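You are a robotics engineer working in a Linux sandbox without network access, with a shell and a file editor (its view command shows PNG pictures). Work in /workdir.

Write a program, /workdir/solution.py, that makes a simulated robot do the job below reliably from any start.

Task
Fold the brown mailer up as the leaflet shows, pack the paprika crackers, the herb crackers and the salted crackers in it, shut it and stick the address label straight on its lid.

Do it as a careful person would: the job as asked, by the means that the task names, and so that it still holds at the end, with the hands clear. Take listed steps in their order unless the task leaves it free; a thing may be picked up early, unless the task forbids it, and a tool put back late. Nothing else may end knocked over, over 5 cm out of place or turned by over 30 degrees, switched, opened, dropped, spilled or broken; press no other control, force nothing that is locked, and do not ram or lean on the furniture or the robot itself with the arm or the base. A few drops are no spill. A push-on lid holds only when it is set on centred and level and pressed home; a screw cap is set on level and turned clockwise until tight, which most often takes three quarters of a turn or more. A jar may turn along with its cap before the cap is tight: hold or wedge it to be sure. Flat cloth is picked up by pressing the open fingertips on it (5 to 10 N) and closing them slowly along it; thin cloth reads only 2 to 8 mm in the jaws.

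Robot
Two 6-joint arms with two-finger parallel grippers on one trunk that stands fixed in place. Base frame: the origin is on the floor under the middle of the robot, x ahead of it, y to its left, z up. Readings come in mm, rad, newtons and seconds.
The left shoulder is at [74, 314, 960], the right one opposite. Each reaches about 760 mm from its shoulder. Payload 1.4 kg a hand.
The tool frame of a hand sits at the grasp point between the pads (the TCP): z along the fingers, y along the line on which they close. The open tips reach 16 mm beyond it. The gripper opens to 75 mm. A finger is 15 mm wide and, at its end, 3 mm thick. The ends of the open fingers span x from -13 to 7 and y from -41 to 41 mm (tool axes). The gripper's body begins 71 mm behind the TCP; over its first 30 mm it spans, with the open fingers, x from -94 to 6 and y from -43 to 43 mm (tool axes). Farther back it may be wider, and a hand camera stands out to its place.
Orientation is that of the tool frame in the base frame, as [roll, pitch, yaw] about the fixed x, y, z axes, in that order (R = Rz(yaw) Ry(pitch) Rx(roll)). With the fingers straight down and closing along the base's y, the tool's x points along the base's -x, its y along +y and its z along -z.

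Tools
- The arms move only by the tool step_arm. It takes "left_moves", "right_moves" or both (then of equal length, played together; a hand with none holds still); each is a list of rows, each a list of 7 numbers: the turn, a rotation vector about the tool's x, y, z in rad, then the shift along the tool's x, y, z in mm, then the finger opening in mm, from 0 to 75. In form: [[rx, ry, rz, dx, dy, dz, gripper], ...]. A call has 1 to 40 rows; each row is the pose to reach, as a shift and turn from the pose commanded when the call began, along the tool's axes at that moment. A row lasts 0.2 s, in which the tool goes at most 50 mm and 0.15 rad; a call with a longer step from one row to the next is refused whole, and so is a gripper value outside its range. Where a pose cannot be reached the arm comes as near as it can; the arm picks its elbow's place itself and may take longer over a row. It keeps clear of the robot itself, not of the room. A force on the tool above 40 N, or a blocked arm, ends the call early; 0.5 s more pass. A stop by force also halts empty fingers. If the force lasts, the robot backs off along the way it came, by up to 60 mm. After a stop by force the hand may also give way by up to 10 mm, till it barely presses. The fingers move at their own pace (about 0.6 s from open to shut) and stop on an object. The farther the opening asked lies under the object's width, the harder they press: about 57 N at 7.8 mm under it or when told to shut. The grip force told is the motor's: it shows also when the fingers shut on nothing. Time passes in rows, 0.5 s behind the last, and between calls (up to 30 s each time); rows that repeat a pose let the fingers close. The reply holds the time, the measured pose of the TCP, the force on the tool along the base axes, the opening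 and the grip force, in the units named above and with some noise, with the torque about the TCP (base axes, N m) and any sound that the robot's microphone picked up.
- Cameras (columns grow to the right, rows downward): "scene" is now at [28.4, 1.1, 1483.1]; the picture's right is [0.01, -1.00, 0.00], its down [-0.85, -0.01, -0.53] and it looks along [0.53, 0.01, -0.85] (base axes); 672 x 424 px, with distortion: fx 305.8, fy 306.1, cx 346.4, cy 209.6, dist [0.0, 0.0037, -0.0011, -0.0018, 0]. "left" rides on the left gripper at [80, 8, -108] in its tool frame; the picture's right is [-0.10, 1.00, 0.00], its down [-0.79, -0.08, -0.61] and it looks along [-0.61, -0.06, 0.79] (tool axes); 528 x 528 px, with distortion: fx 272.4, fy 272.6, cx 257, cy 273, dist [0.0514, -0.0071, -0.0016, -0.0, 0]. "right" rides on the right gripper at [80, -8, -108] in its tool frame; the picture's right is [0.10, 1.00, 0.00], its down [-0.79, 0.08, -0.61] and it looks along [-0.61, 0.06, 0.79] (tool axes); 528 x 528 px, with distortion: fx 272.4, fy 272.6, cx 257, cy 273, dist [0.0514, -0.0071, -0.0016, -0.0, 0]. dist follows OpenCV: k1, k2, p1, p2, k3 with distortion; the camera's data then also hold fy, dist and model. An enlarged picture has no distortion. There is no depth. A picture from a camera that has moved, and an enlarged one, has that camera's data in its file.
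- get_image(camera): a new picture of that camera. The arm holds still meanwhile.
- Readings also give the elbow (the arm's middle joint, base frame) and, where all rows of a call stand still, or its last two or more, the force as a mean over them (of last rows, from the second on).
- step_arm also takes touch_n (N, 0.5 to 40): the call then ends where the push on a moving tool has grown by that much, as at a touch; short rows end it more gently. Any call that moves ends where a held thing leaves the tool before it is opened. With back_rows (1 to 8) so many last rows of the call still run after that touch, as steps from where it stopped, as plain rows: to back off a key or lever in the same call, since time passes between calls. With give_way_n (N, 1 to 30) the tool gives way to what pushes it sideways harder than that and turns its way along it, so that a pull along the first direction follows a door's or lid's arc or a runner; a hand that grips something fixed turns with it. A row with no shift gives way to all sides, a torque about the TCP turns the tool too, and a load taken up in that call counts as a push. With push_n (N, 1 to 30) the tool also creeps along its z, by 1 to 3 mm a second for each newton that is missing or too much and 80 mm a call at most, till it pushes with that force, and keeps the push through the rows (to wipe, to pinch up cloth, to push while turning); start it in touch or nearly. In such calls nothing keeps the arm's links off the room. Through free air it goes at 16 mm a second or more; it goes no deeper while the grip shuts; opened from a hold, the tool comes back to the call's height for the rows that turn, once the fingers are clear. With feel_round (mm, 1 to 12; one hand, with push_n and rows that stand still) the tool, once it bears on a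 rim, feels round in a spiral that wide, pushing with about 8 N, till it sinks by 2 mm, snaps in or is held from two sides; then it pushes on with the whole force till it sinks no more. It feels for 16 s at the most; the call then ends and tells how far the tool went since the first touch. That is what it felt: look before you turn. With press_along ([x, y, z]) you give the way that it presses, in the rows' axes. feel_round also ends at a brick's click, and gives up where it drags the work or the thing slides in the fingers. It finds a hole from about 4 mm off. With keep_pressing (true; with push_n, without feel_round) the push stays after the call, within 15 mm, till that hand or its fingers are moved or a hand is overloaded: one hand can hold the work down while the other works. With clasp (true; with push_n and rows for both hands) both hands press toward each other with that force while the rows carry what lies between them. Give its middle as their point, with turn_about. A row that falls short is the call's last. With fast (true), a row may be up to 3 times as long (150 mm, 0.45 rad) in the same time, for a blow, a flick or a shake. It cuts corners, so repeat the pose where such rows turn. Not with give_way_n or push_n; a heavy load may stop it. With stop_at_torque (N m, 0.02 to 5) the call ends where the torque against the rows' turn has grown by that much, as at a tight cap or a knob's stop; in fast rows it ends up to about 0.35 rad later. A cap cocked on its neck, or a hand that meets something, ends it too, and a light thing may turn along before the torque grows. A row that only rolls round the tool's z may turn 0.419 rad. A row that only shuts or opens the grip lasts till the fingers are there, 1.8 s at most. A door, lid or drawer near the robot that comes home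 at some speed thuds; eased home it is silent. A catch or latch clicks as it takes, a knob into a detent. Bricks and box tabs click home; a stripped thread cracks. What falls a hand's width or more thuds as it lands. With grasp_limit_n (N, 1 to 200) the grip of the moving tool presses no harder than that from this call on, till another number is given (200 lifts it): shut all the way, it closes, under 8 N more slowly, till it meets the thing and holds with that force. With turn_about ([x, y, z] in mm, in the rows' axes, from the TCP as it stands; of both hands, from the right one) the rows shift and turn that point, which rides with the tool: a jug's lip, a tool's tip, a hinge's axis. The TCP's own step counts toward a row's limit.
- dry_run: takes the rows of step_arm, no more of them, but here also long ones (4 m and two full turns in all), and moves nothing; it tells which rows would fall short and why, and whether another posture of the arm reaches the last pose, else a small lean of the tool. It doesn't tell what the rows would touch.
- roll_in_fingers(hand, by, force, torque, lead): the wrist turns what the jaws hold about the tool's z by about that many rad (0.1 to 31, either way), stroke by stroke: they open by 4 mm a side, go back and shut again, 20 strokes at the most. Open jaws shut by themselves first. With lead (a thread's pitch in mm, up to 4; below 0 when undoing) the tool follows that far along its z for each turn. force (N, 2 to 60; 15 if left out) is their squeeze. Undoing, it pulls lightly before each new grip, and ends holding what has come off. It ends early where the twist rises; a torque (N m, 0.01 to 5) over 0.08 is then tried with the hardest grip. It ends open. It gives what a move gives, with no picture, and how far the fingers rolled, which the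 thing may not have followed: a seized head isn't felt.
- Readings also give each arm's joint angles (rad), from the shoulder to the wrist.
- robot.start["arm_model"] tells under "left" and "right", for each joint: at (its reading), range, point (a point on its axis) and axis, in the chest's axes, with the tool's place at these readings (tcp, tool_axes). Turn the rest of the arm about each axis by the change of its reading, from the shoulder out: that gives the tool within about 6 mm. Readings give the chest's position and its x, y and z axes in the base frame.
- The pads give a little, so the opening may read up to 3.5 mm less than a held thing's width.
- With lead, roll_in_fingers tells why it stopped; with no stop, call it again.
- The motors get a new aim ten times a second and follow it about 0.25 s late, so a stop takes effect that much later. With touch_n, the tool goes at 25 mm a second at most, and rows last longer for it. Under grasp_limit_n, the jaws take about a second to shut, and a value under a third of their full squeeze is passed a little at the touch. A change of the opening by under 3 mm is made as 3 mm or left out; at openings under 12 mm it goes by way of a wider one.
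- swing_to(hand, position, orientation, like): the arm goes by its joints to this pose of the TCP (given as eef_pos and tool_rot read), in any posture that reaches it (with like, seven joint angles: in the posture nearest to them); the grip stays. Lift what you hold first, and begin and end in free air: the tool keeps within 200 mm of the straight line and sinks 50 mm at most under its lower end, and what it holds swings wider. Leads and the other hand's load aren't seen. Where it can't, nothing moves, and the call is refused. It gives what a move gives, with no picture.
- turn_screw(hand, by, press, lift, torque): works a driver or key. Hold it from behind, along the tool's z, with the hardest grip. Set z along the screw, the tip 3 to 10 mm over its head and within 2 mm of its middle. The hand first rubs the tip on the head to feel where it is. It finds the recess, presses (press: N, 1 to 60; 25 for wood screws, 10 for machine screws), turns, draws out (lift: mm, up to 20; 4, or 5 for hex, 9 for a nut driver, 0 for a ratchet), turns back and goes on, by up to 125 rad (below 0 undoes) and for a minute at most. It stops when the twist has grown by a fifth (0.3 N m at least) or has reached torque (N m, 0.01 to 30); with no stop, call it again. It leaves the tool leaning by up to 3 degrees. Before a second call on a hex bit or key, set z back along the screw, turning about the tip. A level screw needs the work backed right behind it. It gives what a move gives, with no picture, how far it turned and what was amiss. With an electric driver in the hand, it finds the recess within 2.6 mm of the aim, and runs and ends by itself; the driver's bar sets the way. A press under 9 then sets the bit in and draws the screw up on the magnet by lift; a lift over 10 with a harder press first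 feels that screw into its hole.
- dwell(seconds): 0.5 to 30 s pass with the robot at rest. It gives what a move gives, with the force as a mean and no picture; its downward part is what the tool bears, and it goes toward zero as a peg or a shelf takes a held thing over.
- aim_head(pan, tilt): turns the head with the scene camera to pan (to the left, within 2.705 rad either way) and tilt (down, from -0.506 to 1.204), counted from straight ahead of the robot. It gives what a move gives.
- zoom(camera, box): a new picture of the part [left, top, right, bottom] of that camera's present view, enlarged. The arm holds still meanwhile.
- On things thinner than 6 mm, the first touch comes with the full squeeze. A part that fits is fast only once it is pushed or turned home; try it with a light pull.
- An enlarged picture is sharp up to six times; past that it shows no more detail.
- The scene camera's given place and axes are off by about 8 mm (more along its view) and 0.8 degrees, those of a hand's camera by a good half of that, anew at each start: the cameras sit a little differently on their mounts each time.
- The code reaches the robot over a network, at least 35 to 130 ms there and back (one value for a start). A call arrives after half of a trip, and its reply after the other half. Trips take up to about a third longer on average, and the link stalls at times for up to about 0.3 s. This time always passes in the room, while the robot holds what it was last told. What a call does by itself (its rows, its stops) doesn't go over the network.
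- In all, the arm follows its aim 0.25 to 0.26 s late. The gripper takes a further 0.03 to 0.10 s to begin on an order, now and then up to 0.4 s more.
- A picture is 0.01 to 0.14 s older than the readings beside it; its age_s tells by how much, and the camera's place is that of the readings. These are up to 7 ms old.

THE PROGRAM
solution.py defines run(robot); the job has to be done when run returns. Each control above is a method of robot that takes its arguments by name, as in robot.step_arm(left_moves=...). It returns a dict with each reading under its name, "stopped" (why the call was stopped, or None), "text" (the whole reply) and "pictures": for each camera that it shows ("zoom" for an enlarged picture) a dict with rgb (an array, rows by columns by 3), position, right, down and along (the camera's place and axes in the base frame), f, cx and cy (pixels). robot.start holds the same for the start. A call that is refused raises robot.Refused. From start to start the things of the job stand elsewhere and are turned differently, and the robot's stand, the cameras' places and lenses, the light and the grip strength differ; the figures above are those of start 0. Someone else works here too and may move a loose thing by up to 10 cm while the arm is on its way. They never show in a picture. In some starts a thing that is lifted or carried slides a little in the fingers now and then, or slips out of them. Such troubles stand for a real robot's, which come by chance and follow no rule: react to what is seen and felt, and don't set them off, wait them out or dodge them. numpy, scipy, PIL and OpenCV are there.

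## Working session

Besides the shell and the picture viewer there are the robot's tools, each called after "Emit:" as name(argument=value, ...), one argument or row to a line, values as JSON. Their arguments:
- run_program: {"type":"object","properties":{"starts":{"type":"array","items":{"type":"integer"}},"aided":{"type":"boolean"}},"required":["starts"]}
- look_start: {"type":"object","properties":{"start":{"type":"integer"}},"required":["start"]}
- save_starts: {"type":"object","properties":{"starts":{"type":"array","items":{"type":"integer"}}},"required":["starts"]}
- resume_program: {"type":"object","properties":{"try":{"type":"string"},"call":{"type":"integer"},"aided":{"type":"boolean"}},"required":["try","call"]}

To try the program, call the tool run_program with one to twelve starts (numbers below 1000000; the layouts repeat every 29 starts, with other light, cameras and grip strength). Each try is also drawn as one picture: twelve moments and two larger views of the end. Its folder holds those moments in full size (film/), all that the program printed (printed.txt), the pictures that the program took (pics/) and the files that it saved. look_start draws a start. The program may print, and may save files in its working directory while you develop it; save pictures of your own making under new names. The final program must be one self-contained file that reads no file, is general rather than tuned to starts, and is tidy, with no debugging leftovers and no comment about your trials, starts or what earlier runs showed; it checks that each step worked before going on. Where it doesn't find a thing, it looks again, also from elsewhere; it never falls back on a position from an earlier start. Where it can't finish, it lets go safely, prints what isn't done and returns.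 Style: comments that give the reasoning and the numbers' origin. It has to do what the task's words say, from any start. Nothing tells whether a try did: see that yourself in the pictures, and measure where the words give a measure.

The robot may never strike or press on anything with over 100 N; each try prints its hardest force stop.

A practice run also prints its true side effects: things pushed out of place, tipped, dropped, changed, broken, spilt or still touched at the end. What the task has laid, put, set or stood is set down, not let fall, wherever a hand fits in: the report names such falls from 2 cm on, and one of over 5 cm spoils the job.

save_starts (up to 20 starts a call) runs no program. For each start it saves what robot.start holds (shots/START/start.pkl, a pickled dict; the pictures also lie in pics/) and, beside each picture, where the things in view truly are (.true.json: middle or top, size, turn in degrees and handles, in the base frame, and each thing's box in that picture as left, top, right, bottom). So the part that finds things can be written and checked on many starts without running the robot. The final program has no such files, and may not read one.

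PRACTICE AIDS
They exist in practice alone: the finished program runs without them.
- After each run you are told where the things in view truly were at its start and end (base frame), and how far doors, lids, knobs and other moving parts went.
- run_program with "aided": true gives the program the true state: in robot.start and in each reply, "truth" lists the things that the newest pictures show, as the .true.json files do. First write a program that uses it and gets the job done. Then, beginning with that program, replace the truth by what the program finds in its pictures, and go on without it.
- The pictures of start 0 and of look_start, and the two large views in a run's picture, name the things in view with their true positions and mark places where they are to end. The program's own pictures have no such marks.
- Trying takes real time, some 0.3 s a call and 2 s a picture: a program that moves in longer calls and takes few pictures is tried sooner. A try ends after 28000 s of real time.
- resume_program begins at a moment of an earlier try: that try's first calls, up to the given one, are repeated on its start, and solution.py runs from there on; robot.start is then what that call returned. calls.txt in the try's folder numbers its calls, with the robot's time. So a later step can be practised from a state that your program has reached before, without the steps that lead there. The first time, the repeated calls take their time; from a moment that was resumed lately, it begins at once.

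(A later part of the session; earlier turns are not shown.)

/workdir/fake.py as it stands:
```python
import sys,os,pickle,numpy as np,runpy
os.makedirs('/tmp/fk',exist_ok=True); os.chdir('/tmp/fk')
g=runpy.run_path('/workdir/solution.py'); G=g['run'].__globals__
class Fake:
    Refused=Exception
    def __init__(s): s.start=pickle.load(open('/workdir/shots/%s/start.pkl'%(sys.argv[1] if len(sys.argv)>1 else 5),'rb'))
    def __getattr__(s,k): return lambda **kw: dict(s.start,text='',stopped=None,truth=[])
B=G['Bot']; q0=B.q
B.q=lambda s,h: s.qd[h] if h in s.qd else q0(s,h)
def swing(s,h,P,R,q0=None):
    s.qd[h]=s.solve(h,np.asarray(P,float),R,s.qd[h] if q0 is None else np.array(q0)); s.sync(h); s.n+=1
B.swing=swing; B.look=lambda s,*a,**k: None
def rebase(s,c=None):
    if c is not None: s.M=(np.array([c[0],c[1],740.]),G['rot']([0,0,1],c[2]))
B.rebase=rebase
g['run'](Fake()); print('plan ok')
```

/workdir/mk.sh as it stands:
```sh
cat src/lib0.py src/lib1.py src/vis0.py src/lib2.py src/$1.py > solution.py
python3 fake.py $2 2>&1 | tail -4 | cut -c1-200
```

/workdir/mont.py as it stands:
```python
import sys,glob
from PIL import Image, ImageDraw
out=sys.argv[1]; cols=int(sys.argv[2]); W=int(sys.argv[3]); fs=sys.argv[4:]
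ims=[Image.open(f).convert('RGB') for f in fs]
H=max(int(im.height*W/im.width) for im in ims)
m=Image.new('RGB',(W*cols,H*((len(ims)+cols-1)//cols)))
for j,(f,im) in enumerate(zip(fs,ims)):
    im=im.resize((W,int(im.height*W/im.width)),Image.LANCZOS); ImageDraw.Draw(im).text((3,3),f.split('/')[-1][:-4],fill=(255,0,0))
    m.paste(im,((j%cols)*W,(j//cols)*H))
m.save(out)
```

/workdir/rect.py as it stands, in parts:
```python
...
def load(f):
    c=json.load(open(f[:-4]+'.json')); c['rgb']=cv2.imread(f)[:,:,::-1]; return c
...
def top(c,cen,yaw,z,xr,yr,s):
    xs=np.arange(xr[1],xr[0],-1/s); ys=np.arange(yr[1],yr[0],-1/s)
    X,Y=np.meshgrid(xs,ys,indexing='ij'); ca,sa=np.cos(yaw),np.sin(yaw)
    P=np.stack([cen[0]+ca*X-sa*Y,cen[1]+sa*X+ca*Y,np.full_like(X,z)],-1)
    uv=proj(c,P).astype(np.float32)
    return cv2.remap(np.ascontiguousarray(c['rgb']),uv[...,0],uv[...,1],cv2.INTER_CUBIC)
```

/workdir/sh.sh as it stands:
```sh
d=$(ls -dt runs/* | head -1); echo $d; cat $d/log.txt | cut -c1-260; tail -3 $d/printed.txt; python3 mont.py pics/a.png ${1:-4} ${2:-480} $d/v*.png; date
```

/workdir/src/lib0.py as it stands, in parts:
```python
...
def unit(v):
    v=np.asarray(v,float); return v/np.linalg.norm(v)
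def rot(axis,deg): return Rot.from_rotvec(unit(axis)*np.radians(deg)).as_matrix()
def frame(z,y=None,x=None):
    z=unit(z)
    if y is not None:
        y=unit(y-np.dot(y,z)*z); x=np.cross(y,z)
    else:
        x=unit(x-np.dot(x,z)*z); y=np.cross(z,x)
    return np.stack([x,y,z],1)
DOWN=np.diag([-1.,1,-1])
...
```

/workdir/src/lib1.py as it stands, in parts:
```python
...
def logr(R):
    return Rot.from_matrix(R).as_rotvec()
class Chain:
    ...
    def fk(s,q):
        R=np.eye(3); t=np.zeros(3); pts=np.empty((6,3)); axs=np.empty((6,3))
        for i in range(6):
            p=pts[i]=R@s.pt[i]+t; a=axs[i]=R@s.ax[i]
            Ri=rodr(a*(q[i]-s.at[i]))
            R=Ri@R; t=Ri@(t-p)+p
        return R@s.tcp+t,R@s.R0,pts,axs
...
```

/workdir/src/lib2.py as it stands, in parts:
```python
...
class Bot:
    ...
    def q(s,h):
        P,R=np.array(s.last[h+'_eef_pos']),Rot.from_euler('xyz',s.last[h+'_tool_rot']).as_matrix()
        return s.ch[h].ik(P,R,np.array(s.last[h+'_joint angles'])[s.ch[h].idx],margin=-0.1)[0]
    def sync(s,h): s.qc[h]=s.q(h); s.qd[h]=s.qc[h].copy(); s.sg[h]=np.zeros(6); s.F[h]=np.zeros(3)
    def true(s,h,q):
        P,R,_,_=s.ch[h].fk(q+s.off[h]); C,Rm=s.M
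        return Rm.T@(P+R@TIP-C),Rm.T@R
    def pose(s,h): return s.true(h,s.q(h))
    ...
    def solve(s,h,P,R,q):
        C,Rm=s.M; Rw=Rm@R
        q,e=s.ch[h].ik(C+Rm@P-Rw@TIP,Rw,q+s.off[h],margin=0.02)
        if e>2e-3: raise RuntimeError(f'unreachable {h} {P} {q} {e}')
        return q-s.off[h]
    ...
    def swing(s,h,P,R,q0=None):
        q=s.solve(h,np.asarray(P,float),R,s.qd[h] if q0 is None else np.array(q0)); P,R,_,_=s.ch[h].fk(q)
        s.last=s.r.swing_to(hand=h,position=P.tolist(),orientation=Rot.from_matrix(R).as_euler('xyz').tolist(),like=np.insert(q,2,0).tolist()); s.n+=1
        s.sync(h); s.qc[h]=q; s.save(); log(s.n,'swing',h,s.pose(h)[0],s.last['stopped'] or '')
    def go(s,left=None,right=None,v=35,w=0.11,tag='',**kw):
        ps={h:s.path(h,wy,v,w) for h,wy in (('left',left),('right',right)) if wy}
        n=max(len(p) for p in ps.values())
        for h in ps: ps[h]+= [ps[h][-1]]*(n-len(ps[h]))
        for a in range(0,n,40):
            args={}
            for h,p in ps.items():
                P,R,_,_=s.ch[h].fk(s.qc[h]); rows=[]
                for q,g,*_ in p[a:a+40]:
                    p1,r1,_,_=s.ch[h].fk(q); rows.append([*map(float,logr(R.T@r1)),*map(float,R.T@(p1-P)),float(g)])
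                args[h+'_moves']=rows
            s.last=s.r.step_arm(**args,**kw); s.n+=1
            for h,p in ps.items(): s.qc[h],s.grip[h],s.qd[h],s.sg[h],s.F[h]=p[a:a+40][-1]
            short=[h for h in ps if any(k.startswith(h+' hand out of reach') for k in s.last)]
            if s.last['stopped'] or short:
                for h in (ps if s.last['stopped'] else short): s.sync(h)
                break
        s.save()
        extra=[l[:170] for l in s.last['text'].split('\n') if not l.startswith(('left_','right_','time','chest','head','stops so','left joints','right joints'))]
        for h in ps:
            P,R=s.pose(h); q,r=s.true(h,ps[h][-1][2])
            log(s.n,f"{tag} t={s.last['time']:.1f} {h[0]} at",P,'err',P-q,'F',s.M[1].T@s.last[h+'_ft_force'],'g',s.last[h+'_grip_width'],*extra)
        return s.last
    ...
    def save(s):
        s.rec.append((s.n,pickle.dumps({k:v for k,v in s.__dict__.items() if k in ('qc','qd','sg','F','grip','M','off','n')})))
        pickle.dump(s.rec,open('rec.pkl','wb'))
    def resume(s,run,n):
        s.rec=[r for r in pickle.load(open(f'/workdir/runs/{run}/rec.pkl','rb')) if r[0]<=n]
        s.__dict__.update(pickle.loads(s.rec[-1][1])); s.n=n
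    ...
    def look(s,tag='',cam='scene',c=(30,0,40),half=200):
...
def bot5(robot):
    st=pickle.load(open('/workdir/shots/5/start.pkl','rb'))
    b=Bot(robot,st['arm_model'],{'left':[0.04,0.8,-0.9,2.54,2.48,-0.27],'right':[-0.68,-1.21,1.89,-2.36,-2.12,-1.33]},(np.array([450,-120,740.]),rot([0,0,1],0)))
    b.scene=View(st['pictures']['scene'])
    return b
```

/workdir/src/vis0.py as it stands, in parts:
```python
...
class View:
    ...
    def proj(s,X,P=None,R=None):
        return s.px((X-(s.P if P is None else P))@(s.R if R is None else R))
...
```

View /workdir/pics/a.png

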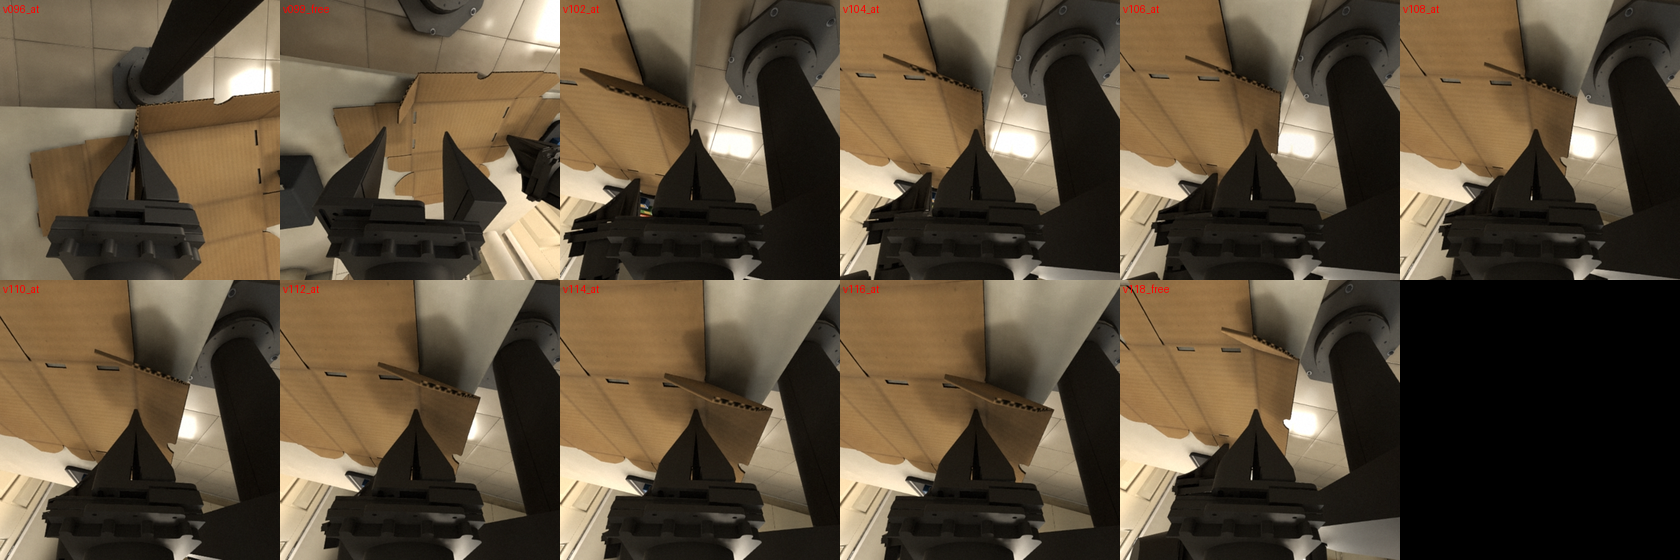

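```bash
cd /workdir; python3 - <<'EOF'
s=open('src/lib2.py').read()
s=s.replace("for h in (ps if s.last['stopped'] else short): s.sync(h)","for h in (s.qc if s.last['stopped'] else short): s.sync(h)")
s=s.replace("""'g',s.last[h+'_grip_width'],*extra)""","""'M',np.round(100*s.M[1].T@s.last[h+'_moment']),'rot',np.degrees(logr(R@r.T)),'g',s.last[h+'_grip_width'],*extra)""")
open('src/lib2.py','w').write(s)
EOF
cat > src/e6.py <<'EOF'
def run(robot):
    b=bot5(robot); b.resume('024_start5',90)
    def wall(a,r,y,n=0):
        c,s=np.cos(np.radians(a)),np.sin(np.radians(a))
        return np.array([-56.5-r*c+n*s,y,1.4+r*s+n*c])
    RL=rot([1,0,0],-12)@rot([0,1,0],-18)@DOWN
    H=np.array([25,130,3.]); b.sync('left')
    b.go(left=[([20,72,30],)]); b.swing('left',H+[0,0,60],RL)
    R=lambda t: rot([0,1,0],-t)@rot([1,0,0],12)@DOWN
    b.swing('right',wall(13,35,-106,80),R(15))
    b.go(right=[(wall(13,35,-106,25),R(15),60)],v=15)
    b.go(right=[(wall(13,35,-100,25),R(15),0)]*4,v=15)
    for a in (20,30,45,60,75,90):
        b.go(right=[(wall(a,35,-100,25),R(28-a),0)]*2,v=5,w=0.06)
        b.look('at',cam='right')
    b.go(right=[(None,None,60)]*4)
    b.go(right=[(wall(65,35,-100,22)+[0,-20,70],R(0),60)])
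    b.look('free',cam='right')
EOF
bash mk.sh e6
```

```text
  File "/workdir/solution.py", line 134, in solve
    if e>2e-3: raise RuntimeError(f'unreachable {h} {P} {q} {e}')
               ^^^^^^^^^^^^^^^^^^^^^^^^^^^^^^^^^^^^^^^^^^^^^^^^^^
RuntimeError: unreachable right [ -43.6 -100.    42.2] [0.1 1.1 1.2 1.5 1.3 0.1] 0.009374807552068038
```

```bash
cd /workdir; sed -i 's/(20,30,45,60,75,90)/(20,30,45,60,72)/' src/e6.py; bash mk.sh e6
```

```text
  File "/workdir/solution.py", line 134, in solve
    if e>2e-3: raise RuntimeError(f'unreachable {h} {P} {q} {e}')
               ^^^^^^^^^^^^^^^^^^^^^^^^^^^^^^^^^^^^^^^^^^^^^^^^^^
RuntimeError: unreachable right [ -43.5 -100.    42.4] [0.1 1.1 1.2 1.5 1.3 0.1] 0.010475152118488014
```

Emit:
resume_program(
  try="024_start5",
  call=90,
  aided=true,
)

```text
start 5: the program crashed; ended at 122 s after 13 calls; force stops 0; side effects: mailer right front ear is still touched; picture: runs/025_start5/film.png
truly, at the start (base frame, mm): brown mailer middle [450.0, -120.0, 741.0], turned -90.0 degrees; paprika crackers middle [415.0, 313.0, 753.0], turned -174.0 degrees; brown mailer inside top [454.0, -120.0, 743.0], turned -90.0 degrees; herb crackers middle [419.0, 238.0, 753.0], turned 179.0 degrees; salted crackers middle [422.0, 163.0, 753.0], turned -175.0 degrees; address label middle [442.0, -450.0, 815.0], turned -90.0 degrees; brown mailer right front ear middle [366.0, -240.0, 741.0], turned to -0.0 degrees (shut 90.0, open 0.0); brown mailer front wall middle [365.0, -120.0, 741.0], turned to 0.0 degrees (shut 90.0, open 0.0); brown mailer right outer wall middle [450.0, -248.0, 741.0], turned to -0.0 degrees (shut 90.0, open 0.0); brown mailer right wall top middle [450.0, -280.0,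 741.0], turned to 0.0 degrees (shut 90.0, open 0.0); brown mailer right inner wall middle [450.0, -312.0, 741.0], turned to 0.0 degrees (shut 90.0, open 0.0); brown mailer left front ear middle [366.0, 0.0, 741.0], turned to -0.0 degrees (shut 90.0, open 0.0); brown mailer right back ear middle [534.0, -240.0, 741.0], turned to 0.0 degrees (shut 90.0, open 0.0); brown mailer back wall middle [536.0, -120.0, 741.0], turned to -0.0 degrees (shut 90.0, open 0.0); brown mailer left outer wall middle [450.0, 8.0, 741.0], turned to -0.0 degrees (shut 90.0, open 0.0); brown mailer left wall top middle [450.0, 40.0, 741.0], turned to 0.0 degrees (shut 90.0, open 0.0)
truly, at the end (base frame, mm): brown mailer middle [362.0, -110.0, 744.0], turned -83.0 degrees; paprika crackers middle [416.0, 320.0, 753.0], turned -175.0 degrees; brown mailer inside top [366.0, -110.0, 746.0], turned -83.0 degrees; herb crackers middle [418.0, 245.0, 753.0], turned 178.0 degrees; salted crackers middle [420.0, 171.0, 753.0], turned -176.0 degrees; brown mailer right front ear middle [322.0, -218.0, 778.0], turned to 75.3 degrees (shut 90.0, open 0.0); brown mailer left outer wall middle [346.0, 16.0, 746.0], turned to -2.1 degrees (shut 90.0, open 0.0); brown mailer right outer wall middle [378.0, -237.0, 741.0], turned to 1.5 degrees (shut 90.0, open 0.0); brown mailer left back ear middle [431.0, 19.0, 747.0], turned to 0.2 degrees (shut 90.0, open 0.0); brown mailer left wall top middle [342.0, 48.0, 746.0], turned to -0.3 degrees (shut 90.0, open 0.0); brown mailer right wall top middle [382.0, -269.0, 742.0], turned to -0.0 degrees (shut 90.0, open 0.0); brown mailer left inner wall middle [338.0, 80.0, 746.0], turned to -0.1 degrees (shut 90.0, open 0.0); brown mailer right inner wall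 middle [385.0, -301.0, 742.0], turned to -0.0 degrees (shut 90.0, open 0.0); brown mailer front wall middle [289.0, -120.0, 767.0], turned to 54.3 degrees (shut 90.0, open 0.0); brown mailer left front ear middle [275.0, -1.0, 770.0], turned to 0.3 degrees (shut 90.0, open 0.0); brown mailer right back ear middle [460.0, -219.0, 742.0], turned to 1.4 degrees (shut 90.0, open 0.0)
truly, parts that move: brown mailer right front ear turns from 90 (shut) to 0 (open) degrees: -0 at the start, -0 to 78 on the way, 75.3 at the end; brown mailer front wall turns from 90 (shut) to 0 (open) degrees: 0 at the start, 0 to 54.3 on the way, 54.3 at the end; brown mailer right outer wall turns from 90 (shut) to 0 (open) degrees: -0 at the start, -0 to 1.5 on the way, 1.5 at the end; brown mailer right wall top turns from 90 (shut) to 0 (open) degrees: 0 at the start, 0 to 0 on the way, -0 at the end; brown mailer right inner wall turns from 90 (shut) to 0 (open) degrees: 0 at the start, 0 to 0 on the way, -0 at the end; brown mailer left front ear turns from 90 (shut) to 0 (open) degrees: -0 at the start, -0 to 0.3 on the way, 0.3 at the end; brown mailer right back ear turns from 90 (shut) to 0 (open) degrees: 0 at the start, 0 to 1.4 on the way, 1.4 at the end; brown mailer back wall turns from 90 (shut) to 0 (open) degrees: -0 at the start, -0.2 to -0 on the way, -0 at the end
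Traceback (most recent call last):
  File "solution.py", line 238, in run
    b.go(right=[(wall(a,35,-100,25),R(28-a),0)]*2,v=5,w=0.06)
    ~~~~^^^^^^^^^^^^^^^^^^^^^^^^^^^^^^^^^^^^^^^^^^^^^^^^^^^^^
  File "solution.py", line 161, in go
    ps={h:s.path(h,wy,v,w) for h,wy in (('left',left),('right',right)) if wy}
          ~~~~~~^^^^^^^^^^
  File "solution.py", line 146, in path
    q1=s.solve(h,P+(P1-P)*k/n,R@rodr(rv*k/n),q)
  File "solution.py", line 134, in solve
    if e>2e-3: raise RuntimeError(f'unreachable {h} {P} {q} {e}')
               ^^^^^^^^^^^^^^^^^^^^^^^^^^^^^^^^^^^^^^^^^^^^^^^^^^
RuntimeError: unreachable right [ -43.5 -100.    42.4] [0.1 1.1 1.2 1.5 1.3 0.1] 0.01047515211849035
```

```bash
cd /workdir; bash sh.sh 6 280
```

```text
runs/025_start5
91  t=110.0 l at [17.3 75.7 24.8] err [-2.7  3.7 -5.2] F [-0.1  0.2 -0.5] M [-1. -2.  2.] rot [1.  1.  0.1] g 0.0
92 swing left [ 25.9 128.8  60. ] 
93 swing right [ -70.9 -105.6   87.4] 
94  t=113.3 r at [ -87.4 -106.6   32.3] err [-2.5 -0.6 -1.3] F [-0.5 -1.1  0.4] M [ 0.  3. -1.] rot [ 0.   0.4 -0.2] g 59.7
95  t=114.7 r at [ -81.1 -100.3   34.9] err [ 3.8 -0.3  1.3] F [-0.7 -1.2  1.1] M [ 2. -0. -4.] rot [ 0.3 -0.5 -0.6] g 2.0
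96  t=116.1 r at [ -77.4 -100.6   38.1] err [ 3.5 -0.6  1.2] F [-1.  -0.2  1.8] M [  2. -10.  -6.] rot [-0.1 -0.4 -0.7] g 2.0
97    LOOK at box [-1.8  7.1  2. ] yaw -83.0 tilt 0 fw=16 rfe=78
98  t=117.7 r at [ -70.7 -100.5   42.7] err [ 3.6 -0.5  2.2] F [-1.7 -0.4  2.6] M [ -5. -16. -12.] rot [-0.2 -0.8 -0.7] g 2.0
99    LOOK at box [-1.8  7.1  2. ] yaw -83.0 tilt 0 fw=25 rfe=77
100  t=119.8 r at [ -59.7 -100.5   48.9] err [ 3.8 -0.5  5. ] F [-0.3 -0.4  3.5] M [-10. -29. -18.] rot [-0.3 -0.7 -0.8] g 2.1
101    LOOK at box [-1.8  7.1  2. ] yaw -83.0 tilt 1 fw=40 low=-1 rfe=76 row=1
102  t=121.9 r at [-46.7 -99.8  51.5] err [5.7 0.2 7.3] F [ 0.4 -0.3  4.5] M [-12. -26. -10.] rot [-0.2 -1.1 -0.9] g 2.1
103    LOOK at box [-1.8  7.1  4. ] yaw -83.0 tilt 2 fw=54 low=-2 rbe=1 rfe=75 row=2
    if e>2e-3: raise RuntimeError(f'unreachable {h} {P} {q} {e}')
               ^^^^^^^^^^^^^^^^^^^^^^^^^^^^^^^^^^^^^^^^^^^^^^^^^^
RuntimeError: unreachable right [ -43.5 -100.    42.4] [0.1 1.1 1.2 1.5 1.3 0.1] 0.01047515211849035
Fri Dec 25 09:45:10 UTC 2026
```

```bash
cd /workdir; cat rect.py; python3 - <<'EOF'
import pickle,numpy as np
np.set_printoptions(precision=2,suppress=True,linewidth=150)
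st=pickle.load(open('shots/5/start.pkl','rb'))
m=st['arm_model']['left']
for k in m: print(k,np.array(m[k]))
EOF
```

```text
import numpy as np, cv2, json
def load(f):
    c=json.load(open(f[:-4]+'.json')); c['rgb']=cv2.imread(f)[:,:,::-1]; return c
def proj(c,P):
    d=np.asarray(P,float)-np.array(c['position'])
    z=d@np.array(c['along']); x=d@np.array(c['right'])/z; y=d@np.array(c['down'])/z
    if 'dist' in c:
        k1,k2,p1,p2,k3=c['dist']; r2=x*x+y*y; g=1+k1*r2+k2*r2*r2+k3*r2**3
        x,y=x*g+2*p1*x*y+p2*(r2+2*x*x), y*g+p1*(r2+2*y*y)+2*p2*x*y
    return np.stack([c['f']*x+c['cx'], c.get('fy',c['f'])*y+c['cy']],-1)
def top(c,cen,yaw,z,xr,yr,s):
    xs=np.arange(xr[1],xr[0],-1/s); ys=np.arange(yr[1],yr[0],-1/s)
    X,Y=np.meshgrid(xs,ys,indexing='ij'); ca,sa=np.cos(yaw),np.sin(yaw)
    P=np.stack([cen[0]+ca*X-sa*Y,cen[1]+sa*X+ca*Y,np.full_like(X,z)],-1)
    uv=proj(c,P).astype(np.float32)
    return cv2.remap(np.ascontiguousarray(c['rgb']),uv[...,0],uv[...,1],cv2.INTER_CUBIC)
at [-0.55  0.08  0.    1.68  1.37  1.58 -0.55]
range [[-2.58  3.02]
 [-1.54  2.06]
 [ 0.    0.  ]
 [ 0.03  3.05]
 [-1.54  1.54]
 [ 0.03  3.11]
 [-2.06  2.06]]
point [[ 60.  300.  -40.9]
 [ 77.1 310.4   0. ]
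 [ 77.1 310.4   0. ]
 [ 95.4 321.6 263.1]
 [310.3 453.1 274.9]
 [344.2 473.8 201. ]
 [310.5 453.6 165.6]]
axis [[ 0.    0.   -1.  ]
 [-0.52  0.85  0.  ]
 [ 0.    0.    0.  ]
 [-0.52  0.85  0.  ]
 [-0.52  0.85  0.  ]
 [ 0.85  0.52  0.  ]
 [ 0.   -0.01  1.  ]]
slides [False False False False False False False]
tcp [266.2 454.8  34.7]
tool_axes [[-1.   -0.    0.  ]
 [-0.    1.    0.01]
 [-0.    0.01 -1.  ]]
```

```bash
cd /workdir; python3 - <<'EOF'
import pickle,numpy as np,cv2,json,glob
from rect import *
ims=[]
for s in range(15):
    f=glob.glob(f'shots/{s}/pics/*scene.png')[0]; c=load(f)
    im=np.ascontiguousarray(top(c,(0,0),0,740,(150,800),(-620,620),0.31)[:,:,::-1])
    for x in (200,300,400,500): cv2.line(im,(0,int((800-x)*.31)),(12,int((800-x)*.31)),(0,0,255),1); cv2.line(im,(186,int((800-x)*.31)),(198,int((800-x)*.31)),(0,0,255),1)
    cv2.putText(im,str(s),(4,14),0,0.5,(0,0,255),1); ims.append(im)
cv2.imwrite('pics/a.png',np.vstack([np.hstack((ims+[ims[0]*0])[i:i+4]) for i in range(0,16,4)]))
EOF
```

```text
(no output)
```

View /workdir/pics/a.png

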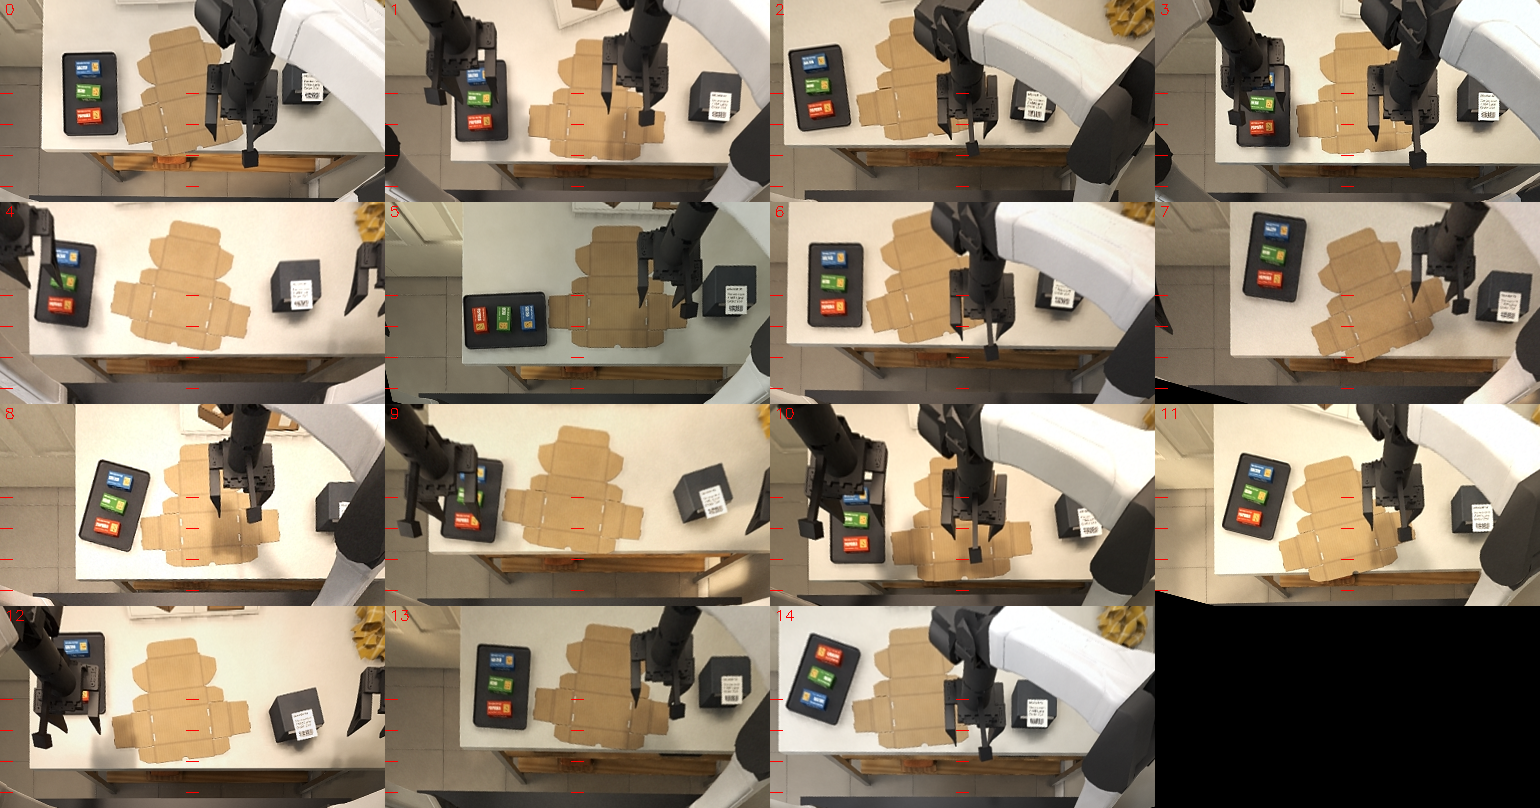

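```bash
cd /workdir; cat > src/e7.py <<'EOF'
def run(robot):
    b=bot5(robot); b.M=(np.array([0,0,740.]),np.eye(3)); out=[]
    def shot(cam):
        p=robot.get_image(camera=cam)['pictures'][cam] if cam!='scene' else robot.zoom(camera='scene',box=[60,20,460,272])['pictures']['zoom']
        out.append((cam,p,b.q('left'),b.q('right'),b.off))
    def aimcam(P,T):
        z=unit(np.array(T,float)-P); R=frame(z,x=[0,0,-1])@rot([0,1,0],37.6)
        return np.array(P,float)-R@[80,-8,-124],R
    b.swing('right',*aimcam([400,-150,230],[400,300,200]))
    b.swing('left',[640,280,200],rot([0,1,0],-90)@DOWN); shot('right'); shot('scene')
    b.swing('left',[450,280,80],DOWN); shot('right'); shot('scene')
    b.swing('right',*aimcam([400,-250,230],[350,300,150]))
    b.swing('left',[380,100,90],rot([1,0,0],-65)@DOWN); shot('right'); shot('scene')
    b.swing('left',[380,100,90],frame([0.3,-0.85,-0.42],x=[0,0,-1])); shot('right'); shot('scene')
    b.swing('right',*aimcam([400,-250,130],[0,0,200])); shot('right')
    pickle.dump(out,open('shots.pkl','wb'))
EOF
bash mk.sh e7
```

```text
  File "/workdir/solution.py", line 228, in shot
    p=robot.get_image(camera=cam)['pictures'][cam] if cam!='scene' else robot.zoom(camera='scene',box=[60,20,460,272])['pictures']['zoom']
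                                                                        ~~~~~~~~~~~~~~~~~~~~~~~~~~~~~~~~~~~~~~~~~~~~~~~~~~~~~~~~~~^^^^^^^^
KeyError: 'zoom'
```

```bash
cd /workdir; sed -i "s/dict(s.start,text='',stopped=None,truth=\[\])/dict(s.start,text='',stopped=None,truth=[],pictures=dict(s.start['pictures'],zoom=s.start['pictures']['scene']))/" fake.py; bash mk.sh e7
```

```text
  File "/workdir/solution.py", line 134, in solve
    if e>2e-3: raise RuntimeError(f'unreachable {h} {P} {q} {e}')
               ^^^^^^^^^^^^^^^^^^^^^^^^^^^^^^^^^^^^^^^^^^^^^^^^^^
RuntimeError: unreachable right [ 270.9 -178.7  139.4] [ 0.1  0.6  1.7  1.5  0.9 -2. ] 0.6350908961350831
```

```bash
cd /workdir; sed -i "/aimcam(\[400,-250,130\]/d" src/e7.py; bash mk.sh e7
```

```text
plan ok
```

Emit:
run_program(
  starts=[5],
)

```text
start 5: the program ran to its end; ended at 8 s after 14 calls; force stops 0; side effects: none; picture: runs/026_start5/film.png
truly, at the start (base frame, mm): brown mailer middle [450.0, -120.0, 741.0], turned -90.0 degrees; paprika crackers middle [415.0, 313.0, 753.0], turned -174.0 degrees; brown mailer inside top [454.0, -120.0, 743.0], turned -90.0 degrees; herb crackers middle [419.0, 238.0, 753.0], turned 179.0 degrees; salted crackers middle [422.0, 163.0, 753.0], turned -175.0 degrees; address label middle [442.0, -450.0, 815.0], turned -90.0 degrees; brown mailer right front ear middle [366.0, -240.0, 741.0], turned to -0.0 degrees (shut 90.0, open 0.0); brown mailer front wall middle [365.0, -120.0, 741.0], turned to 0.0 degrees (shut 90.0, open 0.0); brown mailer right outer wall middle [450.0, -248.0, 741.0], turned to -0.0 degrees (shut 90.0, open 0.0); brown mailer right wall top middle [450.0, -280.0, 741.0], turned to 0.0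 degrees (shut 90.0, open 0.0); brown mailer right inner wall middle [450.0, -312.0, 741.0], turned to 0.0 degrees (shut 90.0, open 0.0); brown mailer left front ear middle [366.0, 0.0, 741.0], turned to -0.0 degrees (shut 90.0, open 0.0); brown mailer right back ear middle [534.0, -240.0, 741.0], turned to 0.0 degrees (shut 90.0, open 0.0); brown mailer back wall middle [536.0, -120.0, 741.0], turned to -0.0 degrees (shut 90.0, open 0.0); brown mailer left outer wall middle [450.0, 8.0, 741.0], turned to -0.0 degrees (shut 90.0, open 0.0); brown mailer left wall top middle [450.0, 40.0, 741.0], turned to 0.0 degrees (shut 90.0, open 0.0)
truly, at the end (base frame, mm): brown mailer middle [450.0, -120.0, 741.0], turned -90.0 degrees; paprika crackers middle [415.0, 313.0, 753.0], turned -174.0 degrees; brown mailer inside top [454.0, -120.0, 743.0], turned -90.0 degrees; herb crackers middle [419.0, 238.0, 753.0], turned 179.0 degrees; salted crackers middle [422.0, 163.0, 753.0], turned -175.0 degrees; address label middle [442.0, -450.0, 815.0], turned -90.0 degrees; brown mailer left inner wall middle [450.0, 72.0, 741.0], turned to 0.0 degrees (shut 90.0, open 0.0); brown mailer left wall top middle [450.0, 40.0, 741.0], turned to 0.0 degrees (shut 90.0, open 0.0); brown mailer left front ear middle [366.0, 0.0, 741.0], turned to -0.0 degrees (shut 90.0, open 0.0); brown mailer left outer wall middle [450.0, 8.0, 741.0], turned to -0.0 degrees (shut 90.0, open 0.0); order tray middle [419.0, 238.0, 746.0], turned -177.0 degrees; brown mailer front wall middle [365.0, -120.0, 741.0], turned to 0.0 degrees (shut 90.0, open 0.0); brown mailer left back ear middle [534.0, 0.0, 741.0], turned to 0.0 degrees (shut 90.0, open 0.0); brown mailer right front ear middle [366.0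, -240.0, 741.0], turned to -0.0 degrees (shut 90.0, open 0.0); brown mailer right outer wall middle [450.0, -248.0, 741.0], turned to -0.0 degrees (shut 90.0, open 0.0); brown mailer back wall middle [536.0, -120.0, 741.0], turned to -0.0 degrees (shut 90.0, open 0.0)
truly, parts that move: brown mailer right front ear turns from 90 (shut) to 0 (open) degrees: -0 at the start, -0 to -0 on the way, -0 at the end; brown mailer front wall turns from 90 (shut) to 0 (open) degrees: 0 at the start, 0 to 0 on the way, 0 at the end; brown mailer right outer wall turns from 90 (shut) to 0 (open) degrees: -0 at the start, -0 to -0 on the way, -0 at the end; brown mailer right wall top turns from 90 (shut) to 0 (open) degrees: 0 at the start, 0 to 0 on the way, 0 at the end; brown mailer right inner wall turns from 90 (shut) to 0 (open) degrees: 0 at the start, 0 to 0 on the way, 0 at the end; brown mailer left front ear turns from 90 (shut) to 0 (open) degrees: -0 at the start, -0 to -0 on the way, -0 at the end; brown mailer right back ear turns from 90 (shut) to 0 (open) degrees: 0 at the start, 0 to 0 on the way, 0 at the end; brown mailer back wall turns from 90 (shut) to 0 (open) degrees: -0 at the start, -0 to -0 on the way, -0 at the end
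```

```bash
cd /workdir; cat > ov.py <<'EOF'
import pickle,sys,glob,os
os.chdir('/tmp/fk')
for f in ('lib0','lib1','vis0'): exec(open(f'/workdir/src/{f}.py').read())
d=sorted(glob.glob('/workdir/runs/*/shots.pkl'))[-1]
out=pickle.load(open(d,'rb')); st=pickle.load(open('/workdir/shots/5/start.pkl','rb'))
ch={h:Chain(st['arm_model'][h],np.array([0,0,960.])) for h in ('left','right')}
ims=[]
for cam,p,ql,qr,off in out:
    v=View(p); im=np.ascontiguousarray(v.rgb[:,:,::-1])
    im=(255*(im/255.)**0.6).astype(np.uint8)
    if cam=='right':
        P0,R0,_,_=ch['right'].fk(qr); P1,R1,_,_=ch['right'].fk(qr+off['right'])
        v.P,v.R=P1+R1@R0.T@(v.P-P0),R1@R0.T@v.R
    P,R,pts,axs=ch['left'].fk(ql+off['left'])
    for i in range(1,6):
        u=v.proj(np.array([pts[i]-50*axs[i],pts[i],pts[i]+50*axs[i]])).astype(int)
        cv2.line(im,tuple(u[0]),tuple(u[2]),(0,255,0),1); cv2.circle(im,tuple(u[1]),2,(0,0,255),-1); cv2.putText(im,str(i),tuple(u[2]),0,.5,(0,255,255))
    cv2.circle(im,tuple(v.proj(P+R@[0,0,16]).astype(int)),2,(255,0,0),-1)
    ims.append(cv2.resize(im,None,fx=1,fy=1)[:422,:528] if cam!='right' else cv2.resize(im[30:30+264,100:430],None,fx=1.6,fy=1.6)[:422,:528])
cv2.imwrite('/workdir/pics/a.png',np.vstack([np.hstack(ims[0::2]),np.hstack(ims[1::2])]))
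EOF
python3 ov.py
```

```text
(no output)
```

View /workdir/pics/a.png

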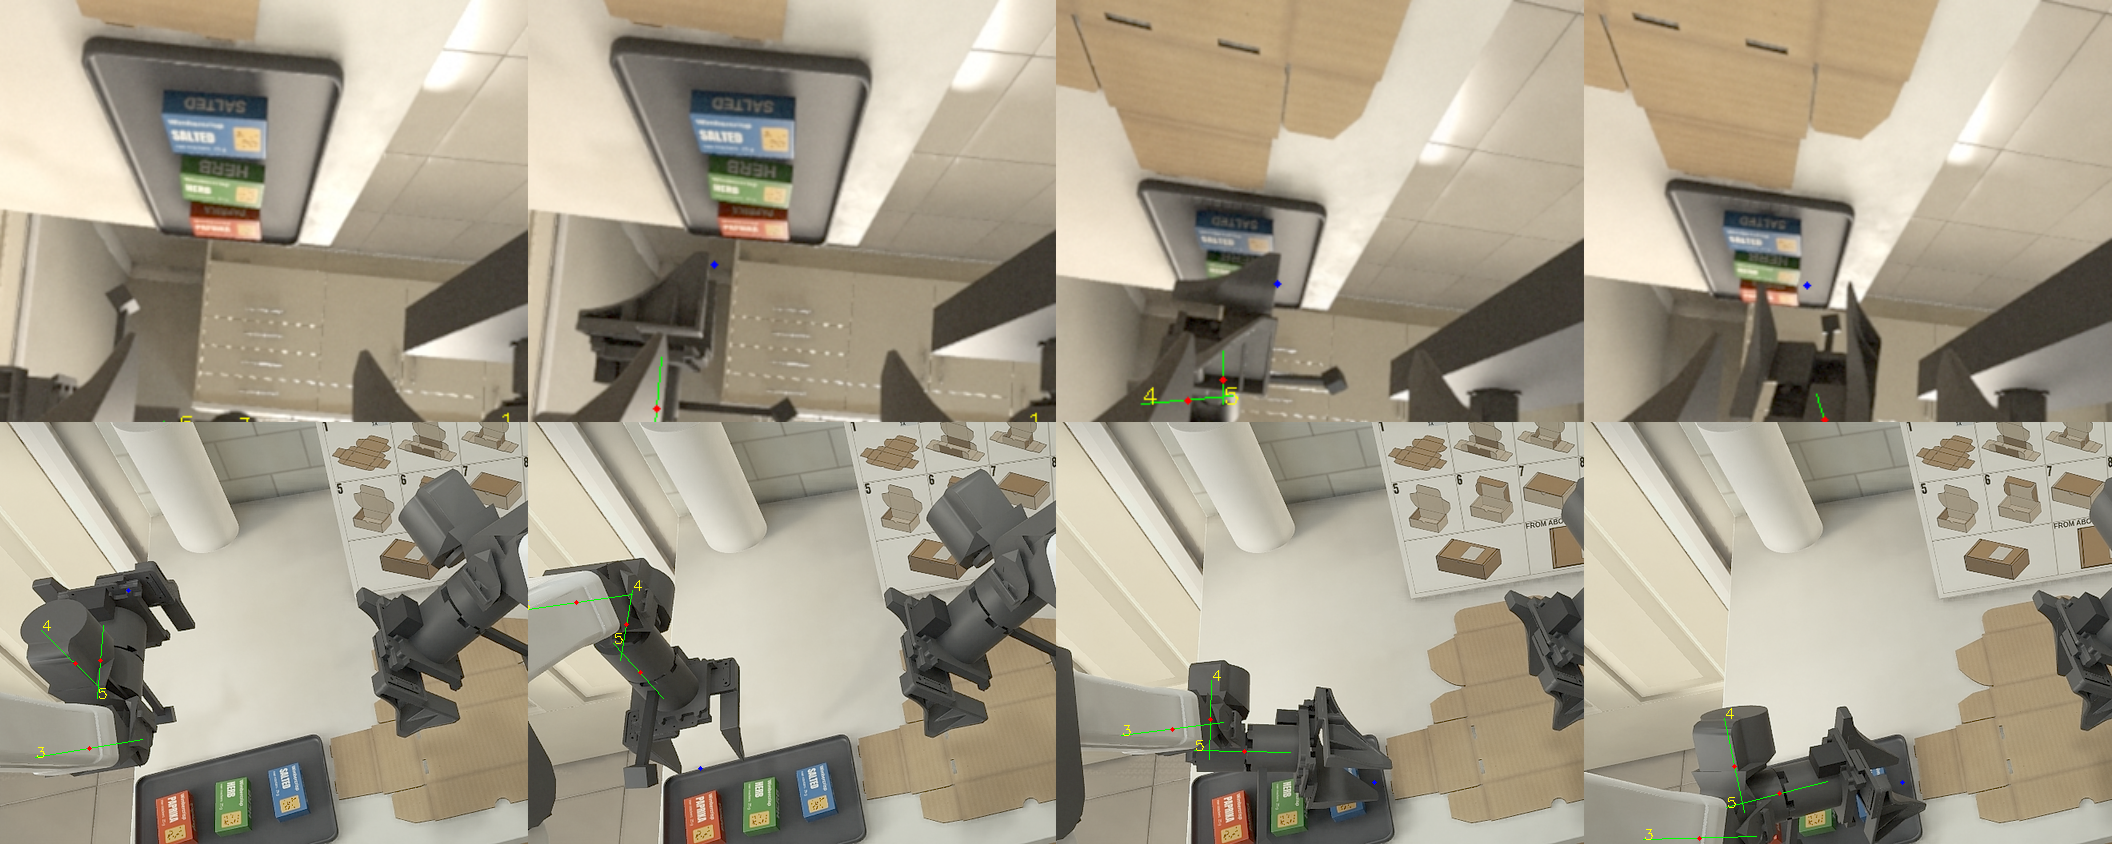

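```bash
cd /workdir; ls runs/026_start5/film | tr '\n' ' '; python3 -c "
from PIL import Image
import glob
fs=sorted(glob.glob('runs/026_start5/film/*'));print([Image.open(f).size for f in fs[:2]+fs[-2:]])
im=Image.open('runs/026_start5/film.png');print(im.size); im.crop((0,im.size[1]*0.55,im.size[0],im.size[1])).save('pics/a.png')"
```

```text
00_0s.png 01_0s.png 02_0s.png 03_6s.png 04_6s.png 05_6s.png 06_6s.png 07_6s.png 08_6s.png 09_8s.png 10_8s.png 11_8s.png [(640, 400), (640, 400), (640, 400), (640, 400)]
(1280, 1000)
```

View /workdir/pics/a.png

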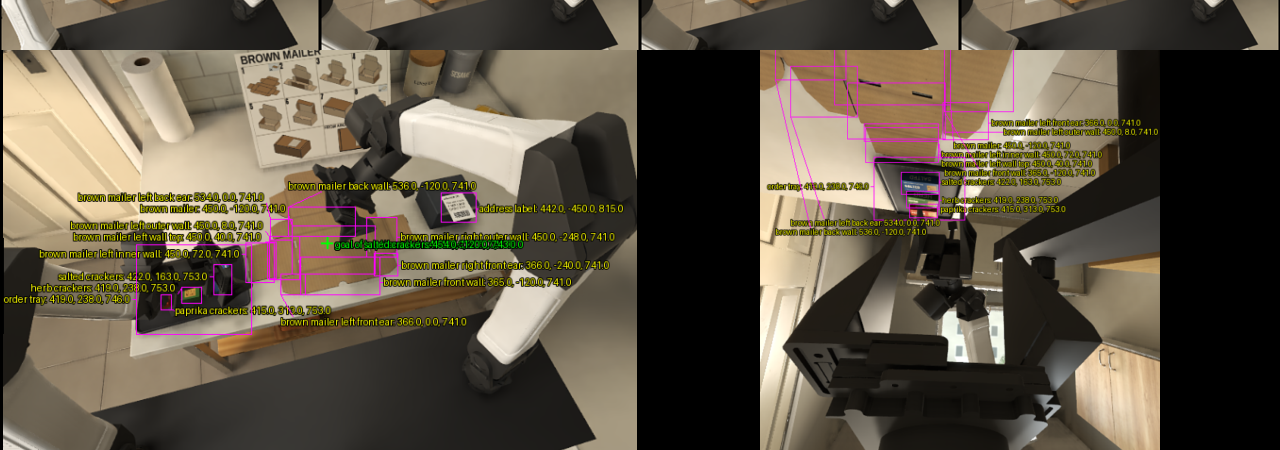

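```bash
cd /workdir; cat > src/e7.py <<'EOF'
import re
def run(robot):
    b=bot5(robot); b.M=(np.array([0,0,740.]),np.eye(3)); out=[]; rng=np.random.default_rng(0)
    b.off={h:np.zeros(6) for h in b.off}
    def rand(h,lo,hi,tilt):
        while True:
            R=rot([*rng.normal(size=2),0],rng.uniform(0,tilt))@rot([0,0,1],rng.uniform(-150,150))@DOWN
            try: return b.solve(h,rng.uniform(lo,hi),R,b.qd[h])
            except RuntimeError: pass
    def probe(h,q1,g):
        q0=b.qc[h]; lo,hi=0,1; P,R,_,_=b.ch[h].fk(q0); why=''
        for it in range(2):
            ts=np.linspace(0,1,41)[1:] if it==0 else np.r_[np.linspace(0,lo,31)[1:],np.linspace(lo,hi,11)[1:]]
            rows=[]
            for t in ts:
                p1,r1,_,_=b.ch[h].fk(q0+(q1-q0)*t); rows.append([*map(float,logr(R.T@r1)),*map(float,R.T@(p1-P)),g])
            t=robot.dry_run(**{h+'_moves':rows})['text']
            m=re.search(r'\(row (\d+): ([^;]*);',t)
            if not m: break
            k=int(m[1])-1; lo,hi,why=(ts[k-1] if k else 0),ts[k],m[2]
            if it==0: break
        out.append(dict(h=h,q0=q0,q1=q1,lo=lo,hi=hi,why=why,g=g,qo=b.q('left' if h=='right' else 'right'),go=dict(b.grip)))
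    b.swing('left',[350,450,200],DOWN); b.swing('right',[330,-250,80],DOWN)
    b.go(left=[(None,None,0)]*3,right=[(None,None,0)]*3)
    for i in range(90): probe('right',rand('right',[120,-450,0],[260,0,120],75),0)
    for j in range(10):
        b.swing('right',[330,-350,120],DOWN)
        while True:
            q=rand('left',[350,0,90],[480,120,130],50)
            try: b.swing('left',*b.true('left',q),q); break
            except robot.Refused: pass
        g=75 if j>6 else 0
        b.go(left=[(None,None,g)]*3,right=[(None,None,g)]*3)
        P=b.pose('left')[0]
        for i in range(22): probe('right',rand('right',P+[-70,-70,-40],P+[70,40,60],55),g)
    pickle.dump(out,open('probe.pkl','wb'))
EOF
bash mk.sh e7
```

```text
plan ok
```

Emit:
run_program(
  starts=[5],
)

```text
start 5: the program ran to its end; ended at 108 s after 343 calls; force stops 0; side effects: none; picture: runs/027_start5/film.png
truly, at the start (base frame, mm): brown mailer middle [450.0, -120.0, 741.0], turned -90.0 degrees; paprika crackers middle [415.0, 313.0, 753.0], turned -174.0 degrees; brown mailer inside top [454.0, -120.0, 743.0], turned -90.0 degrees; herb crackers middle [419.0, 238.0, 753.0], turned 179.0 degrees; salted crackers middle [422.0, 163.0, 753.0], turned -175.0 degrees; address label middle [442.0, -450.0, 815.0], turned -90.0 degrees; brown mailer right front ear middle [366.0, -240.0, 741.0], turned to -0.0 degrees (shut 90.0, open 0.0); brown mailer front wall middle [365.0, -120.0, 741.0], turned to 0.0 degrees (shut 90.0, open 0.0); brown mailer right outer wall middle [450.0, -248.0, 741.0], turned to -0.0 degrees (shut 90.0, open 0.0); brown mailer right wall top middle [450.0, -280.0, 741.0], turned to 0.0 degrees (shut 90.0, open 0.0); brown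 mailer right inner wall middle [450.0, -312.0, 741.0], turned to 0.0 degrees (shut 90.0, open 0.0); brown mailer left front ear middle [366.0, 0.0, 741.0], turned to -0.0 degrees (shut 90.0, open 0.0); brown mailer right back ear middle [534.0, -240.0, 741.0], turned to 0.0 degrees (shut 90.0, open 0.0); brown mailer back wall middle [536.0, -120.0, 741.0], turned to -0.0 degrees (shut 90.0, open 0.0); brown mailer left outer wall middle [450.0, 8.0, 741.0], turned to -0.0 degrees (shut 90.0, open 0.0); brown mailer left wall top middle [450.0, 40.0, 741.0], turned to 0.0 degrees (shut 90.0, open 0.0)
truly, at the end (base frame, mm): brown mailer middle [450.0, -120.0, 741.0], turned -90.0 degrees; paprika crackers middle [415.0, 313.0, 753.0], turned -174.0 degrees; brown mailer inside top [454.0, -120.0, 743.0], turned -90.0 degrees; herb crackers middle [419.0, 238.0, 753.0], turned 179.0 degrees; salted crackers middle [422.0, 163.0, 753.0], turned -175.0 degrees; address label middle [442.0, -450.0, 815.0], turned -90.0 degrees; brown mailer left inner wall middle [450.0, 72.0, 741.0], turned to 0.0 degrees (shut 90.0, open 0.0); brown mailer left wall top middle [450.0, 40.0, 741.0], turned to 0.0 degrees (shut 90.0, open 0.0); brown mailer left outer wall middle [450.0, 8.0, 741.0], turned to -0.0 degrees (shut 90.0, open 0.0); brown mailer left front ear middle [366.0, 0.0, 741.0], turned to -0.0 degrees (shut 90.0, open 0.0); brown mailer right front ear middle [366.0, -240.0, 741.0], turned to -0.0 degrees (shut 90.0, open 0.0); brown mailer left back ear middle [534.0, 0.0, 741.0], turned to 0.0 degrees (shut 90.0, open 0.0); brown mailer right inner wall middle [450.0, -312.0, 741.0], turned to 0.0 degrees (shut 90.0, open 0.0); brown mailer right wall top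 middle [450.0, -280.0, 741.0], turned to 0.0 degrees (shut 90.0, open 0.0); order tray middle [419.0, 238.0, 746.0], turned -177.0 degrees; brown mailer right outer wall middle [450.0, -248.0, 741.0], turned to -0.0 degrees (shut 90.0, open 0.0)
truly, parts that move: brown mailer right front ear turns from 90 (shut) to 0 (open) degrees: -0 at the start, -0 to -0 on the way, -0 at the end; brown mailer front wall turns from 90 (shut) to 0 (open) degrees: 0 at the start, 0 to 0 on the way, 0 at the end; brown mailer right outer wall turns from 90 (shut) to 0 (open) degrees: -0 at the start, -0 to -0 on the way, -0 at the end; brown mailer right wall top turns from 90 (shut) to 0 (open) degrees: 0 at the start, 0 to 0 on the way, 0 at the end; brown mailer right inner wall turns from 90 (shut) to 0 (open) degrees: 0 at the start, 0 to 0 on the way, 0 at the end; brown mailer left front ear turns from 90 (shut) to 0 (open) degrees: -0 at the start, -0 to -0 on the way, -0 at the end; brown mailer right back ear turns from 90 (shut) to 0 (open) degrees: 0 at the start, 0 to 0 on the way, 0 at the end; brown mailer back wall turns from 90 (shut) to 0 (open) degrees: -0 at the start, -0 to -0 on the way, -0 at the end
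```

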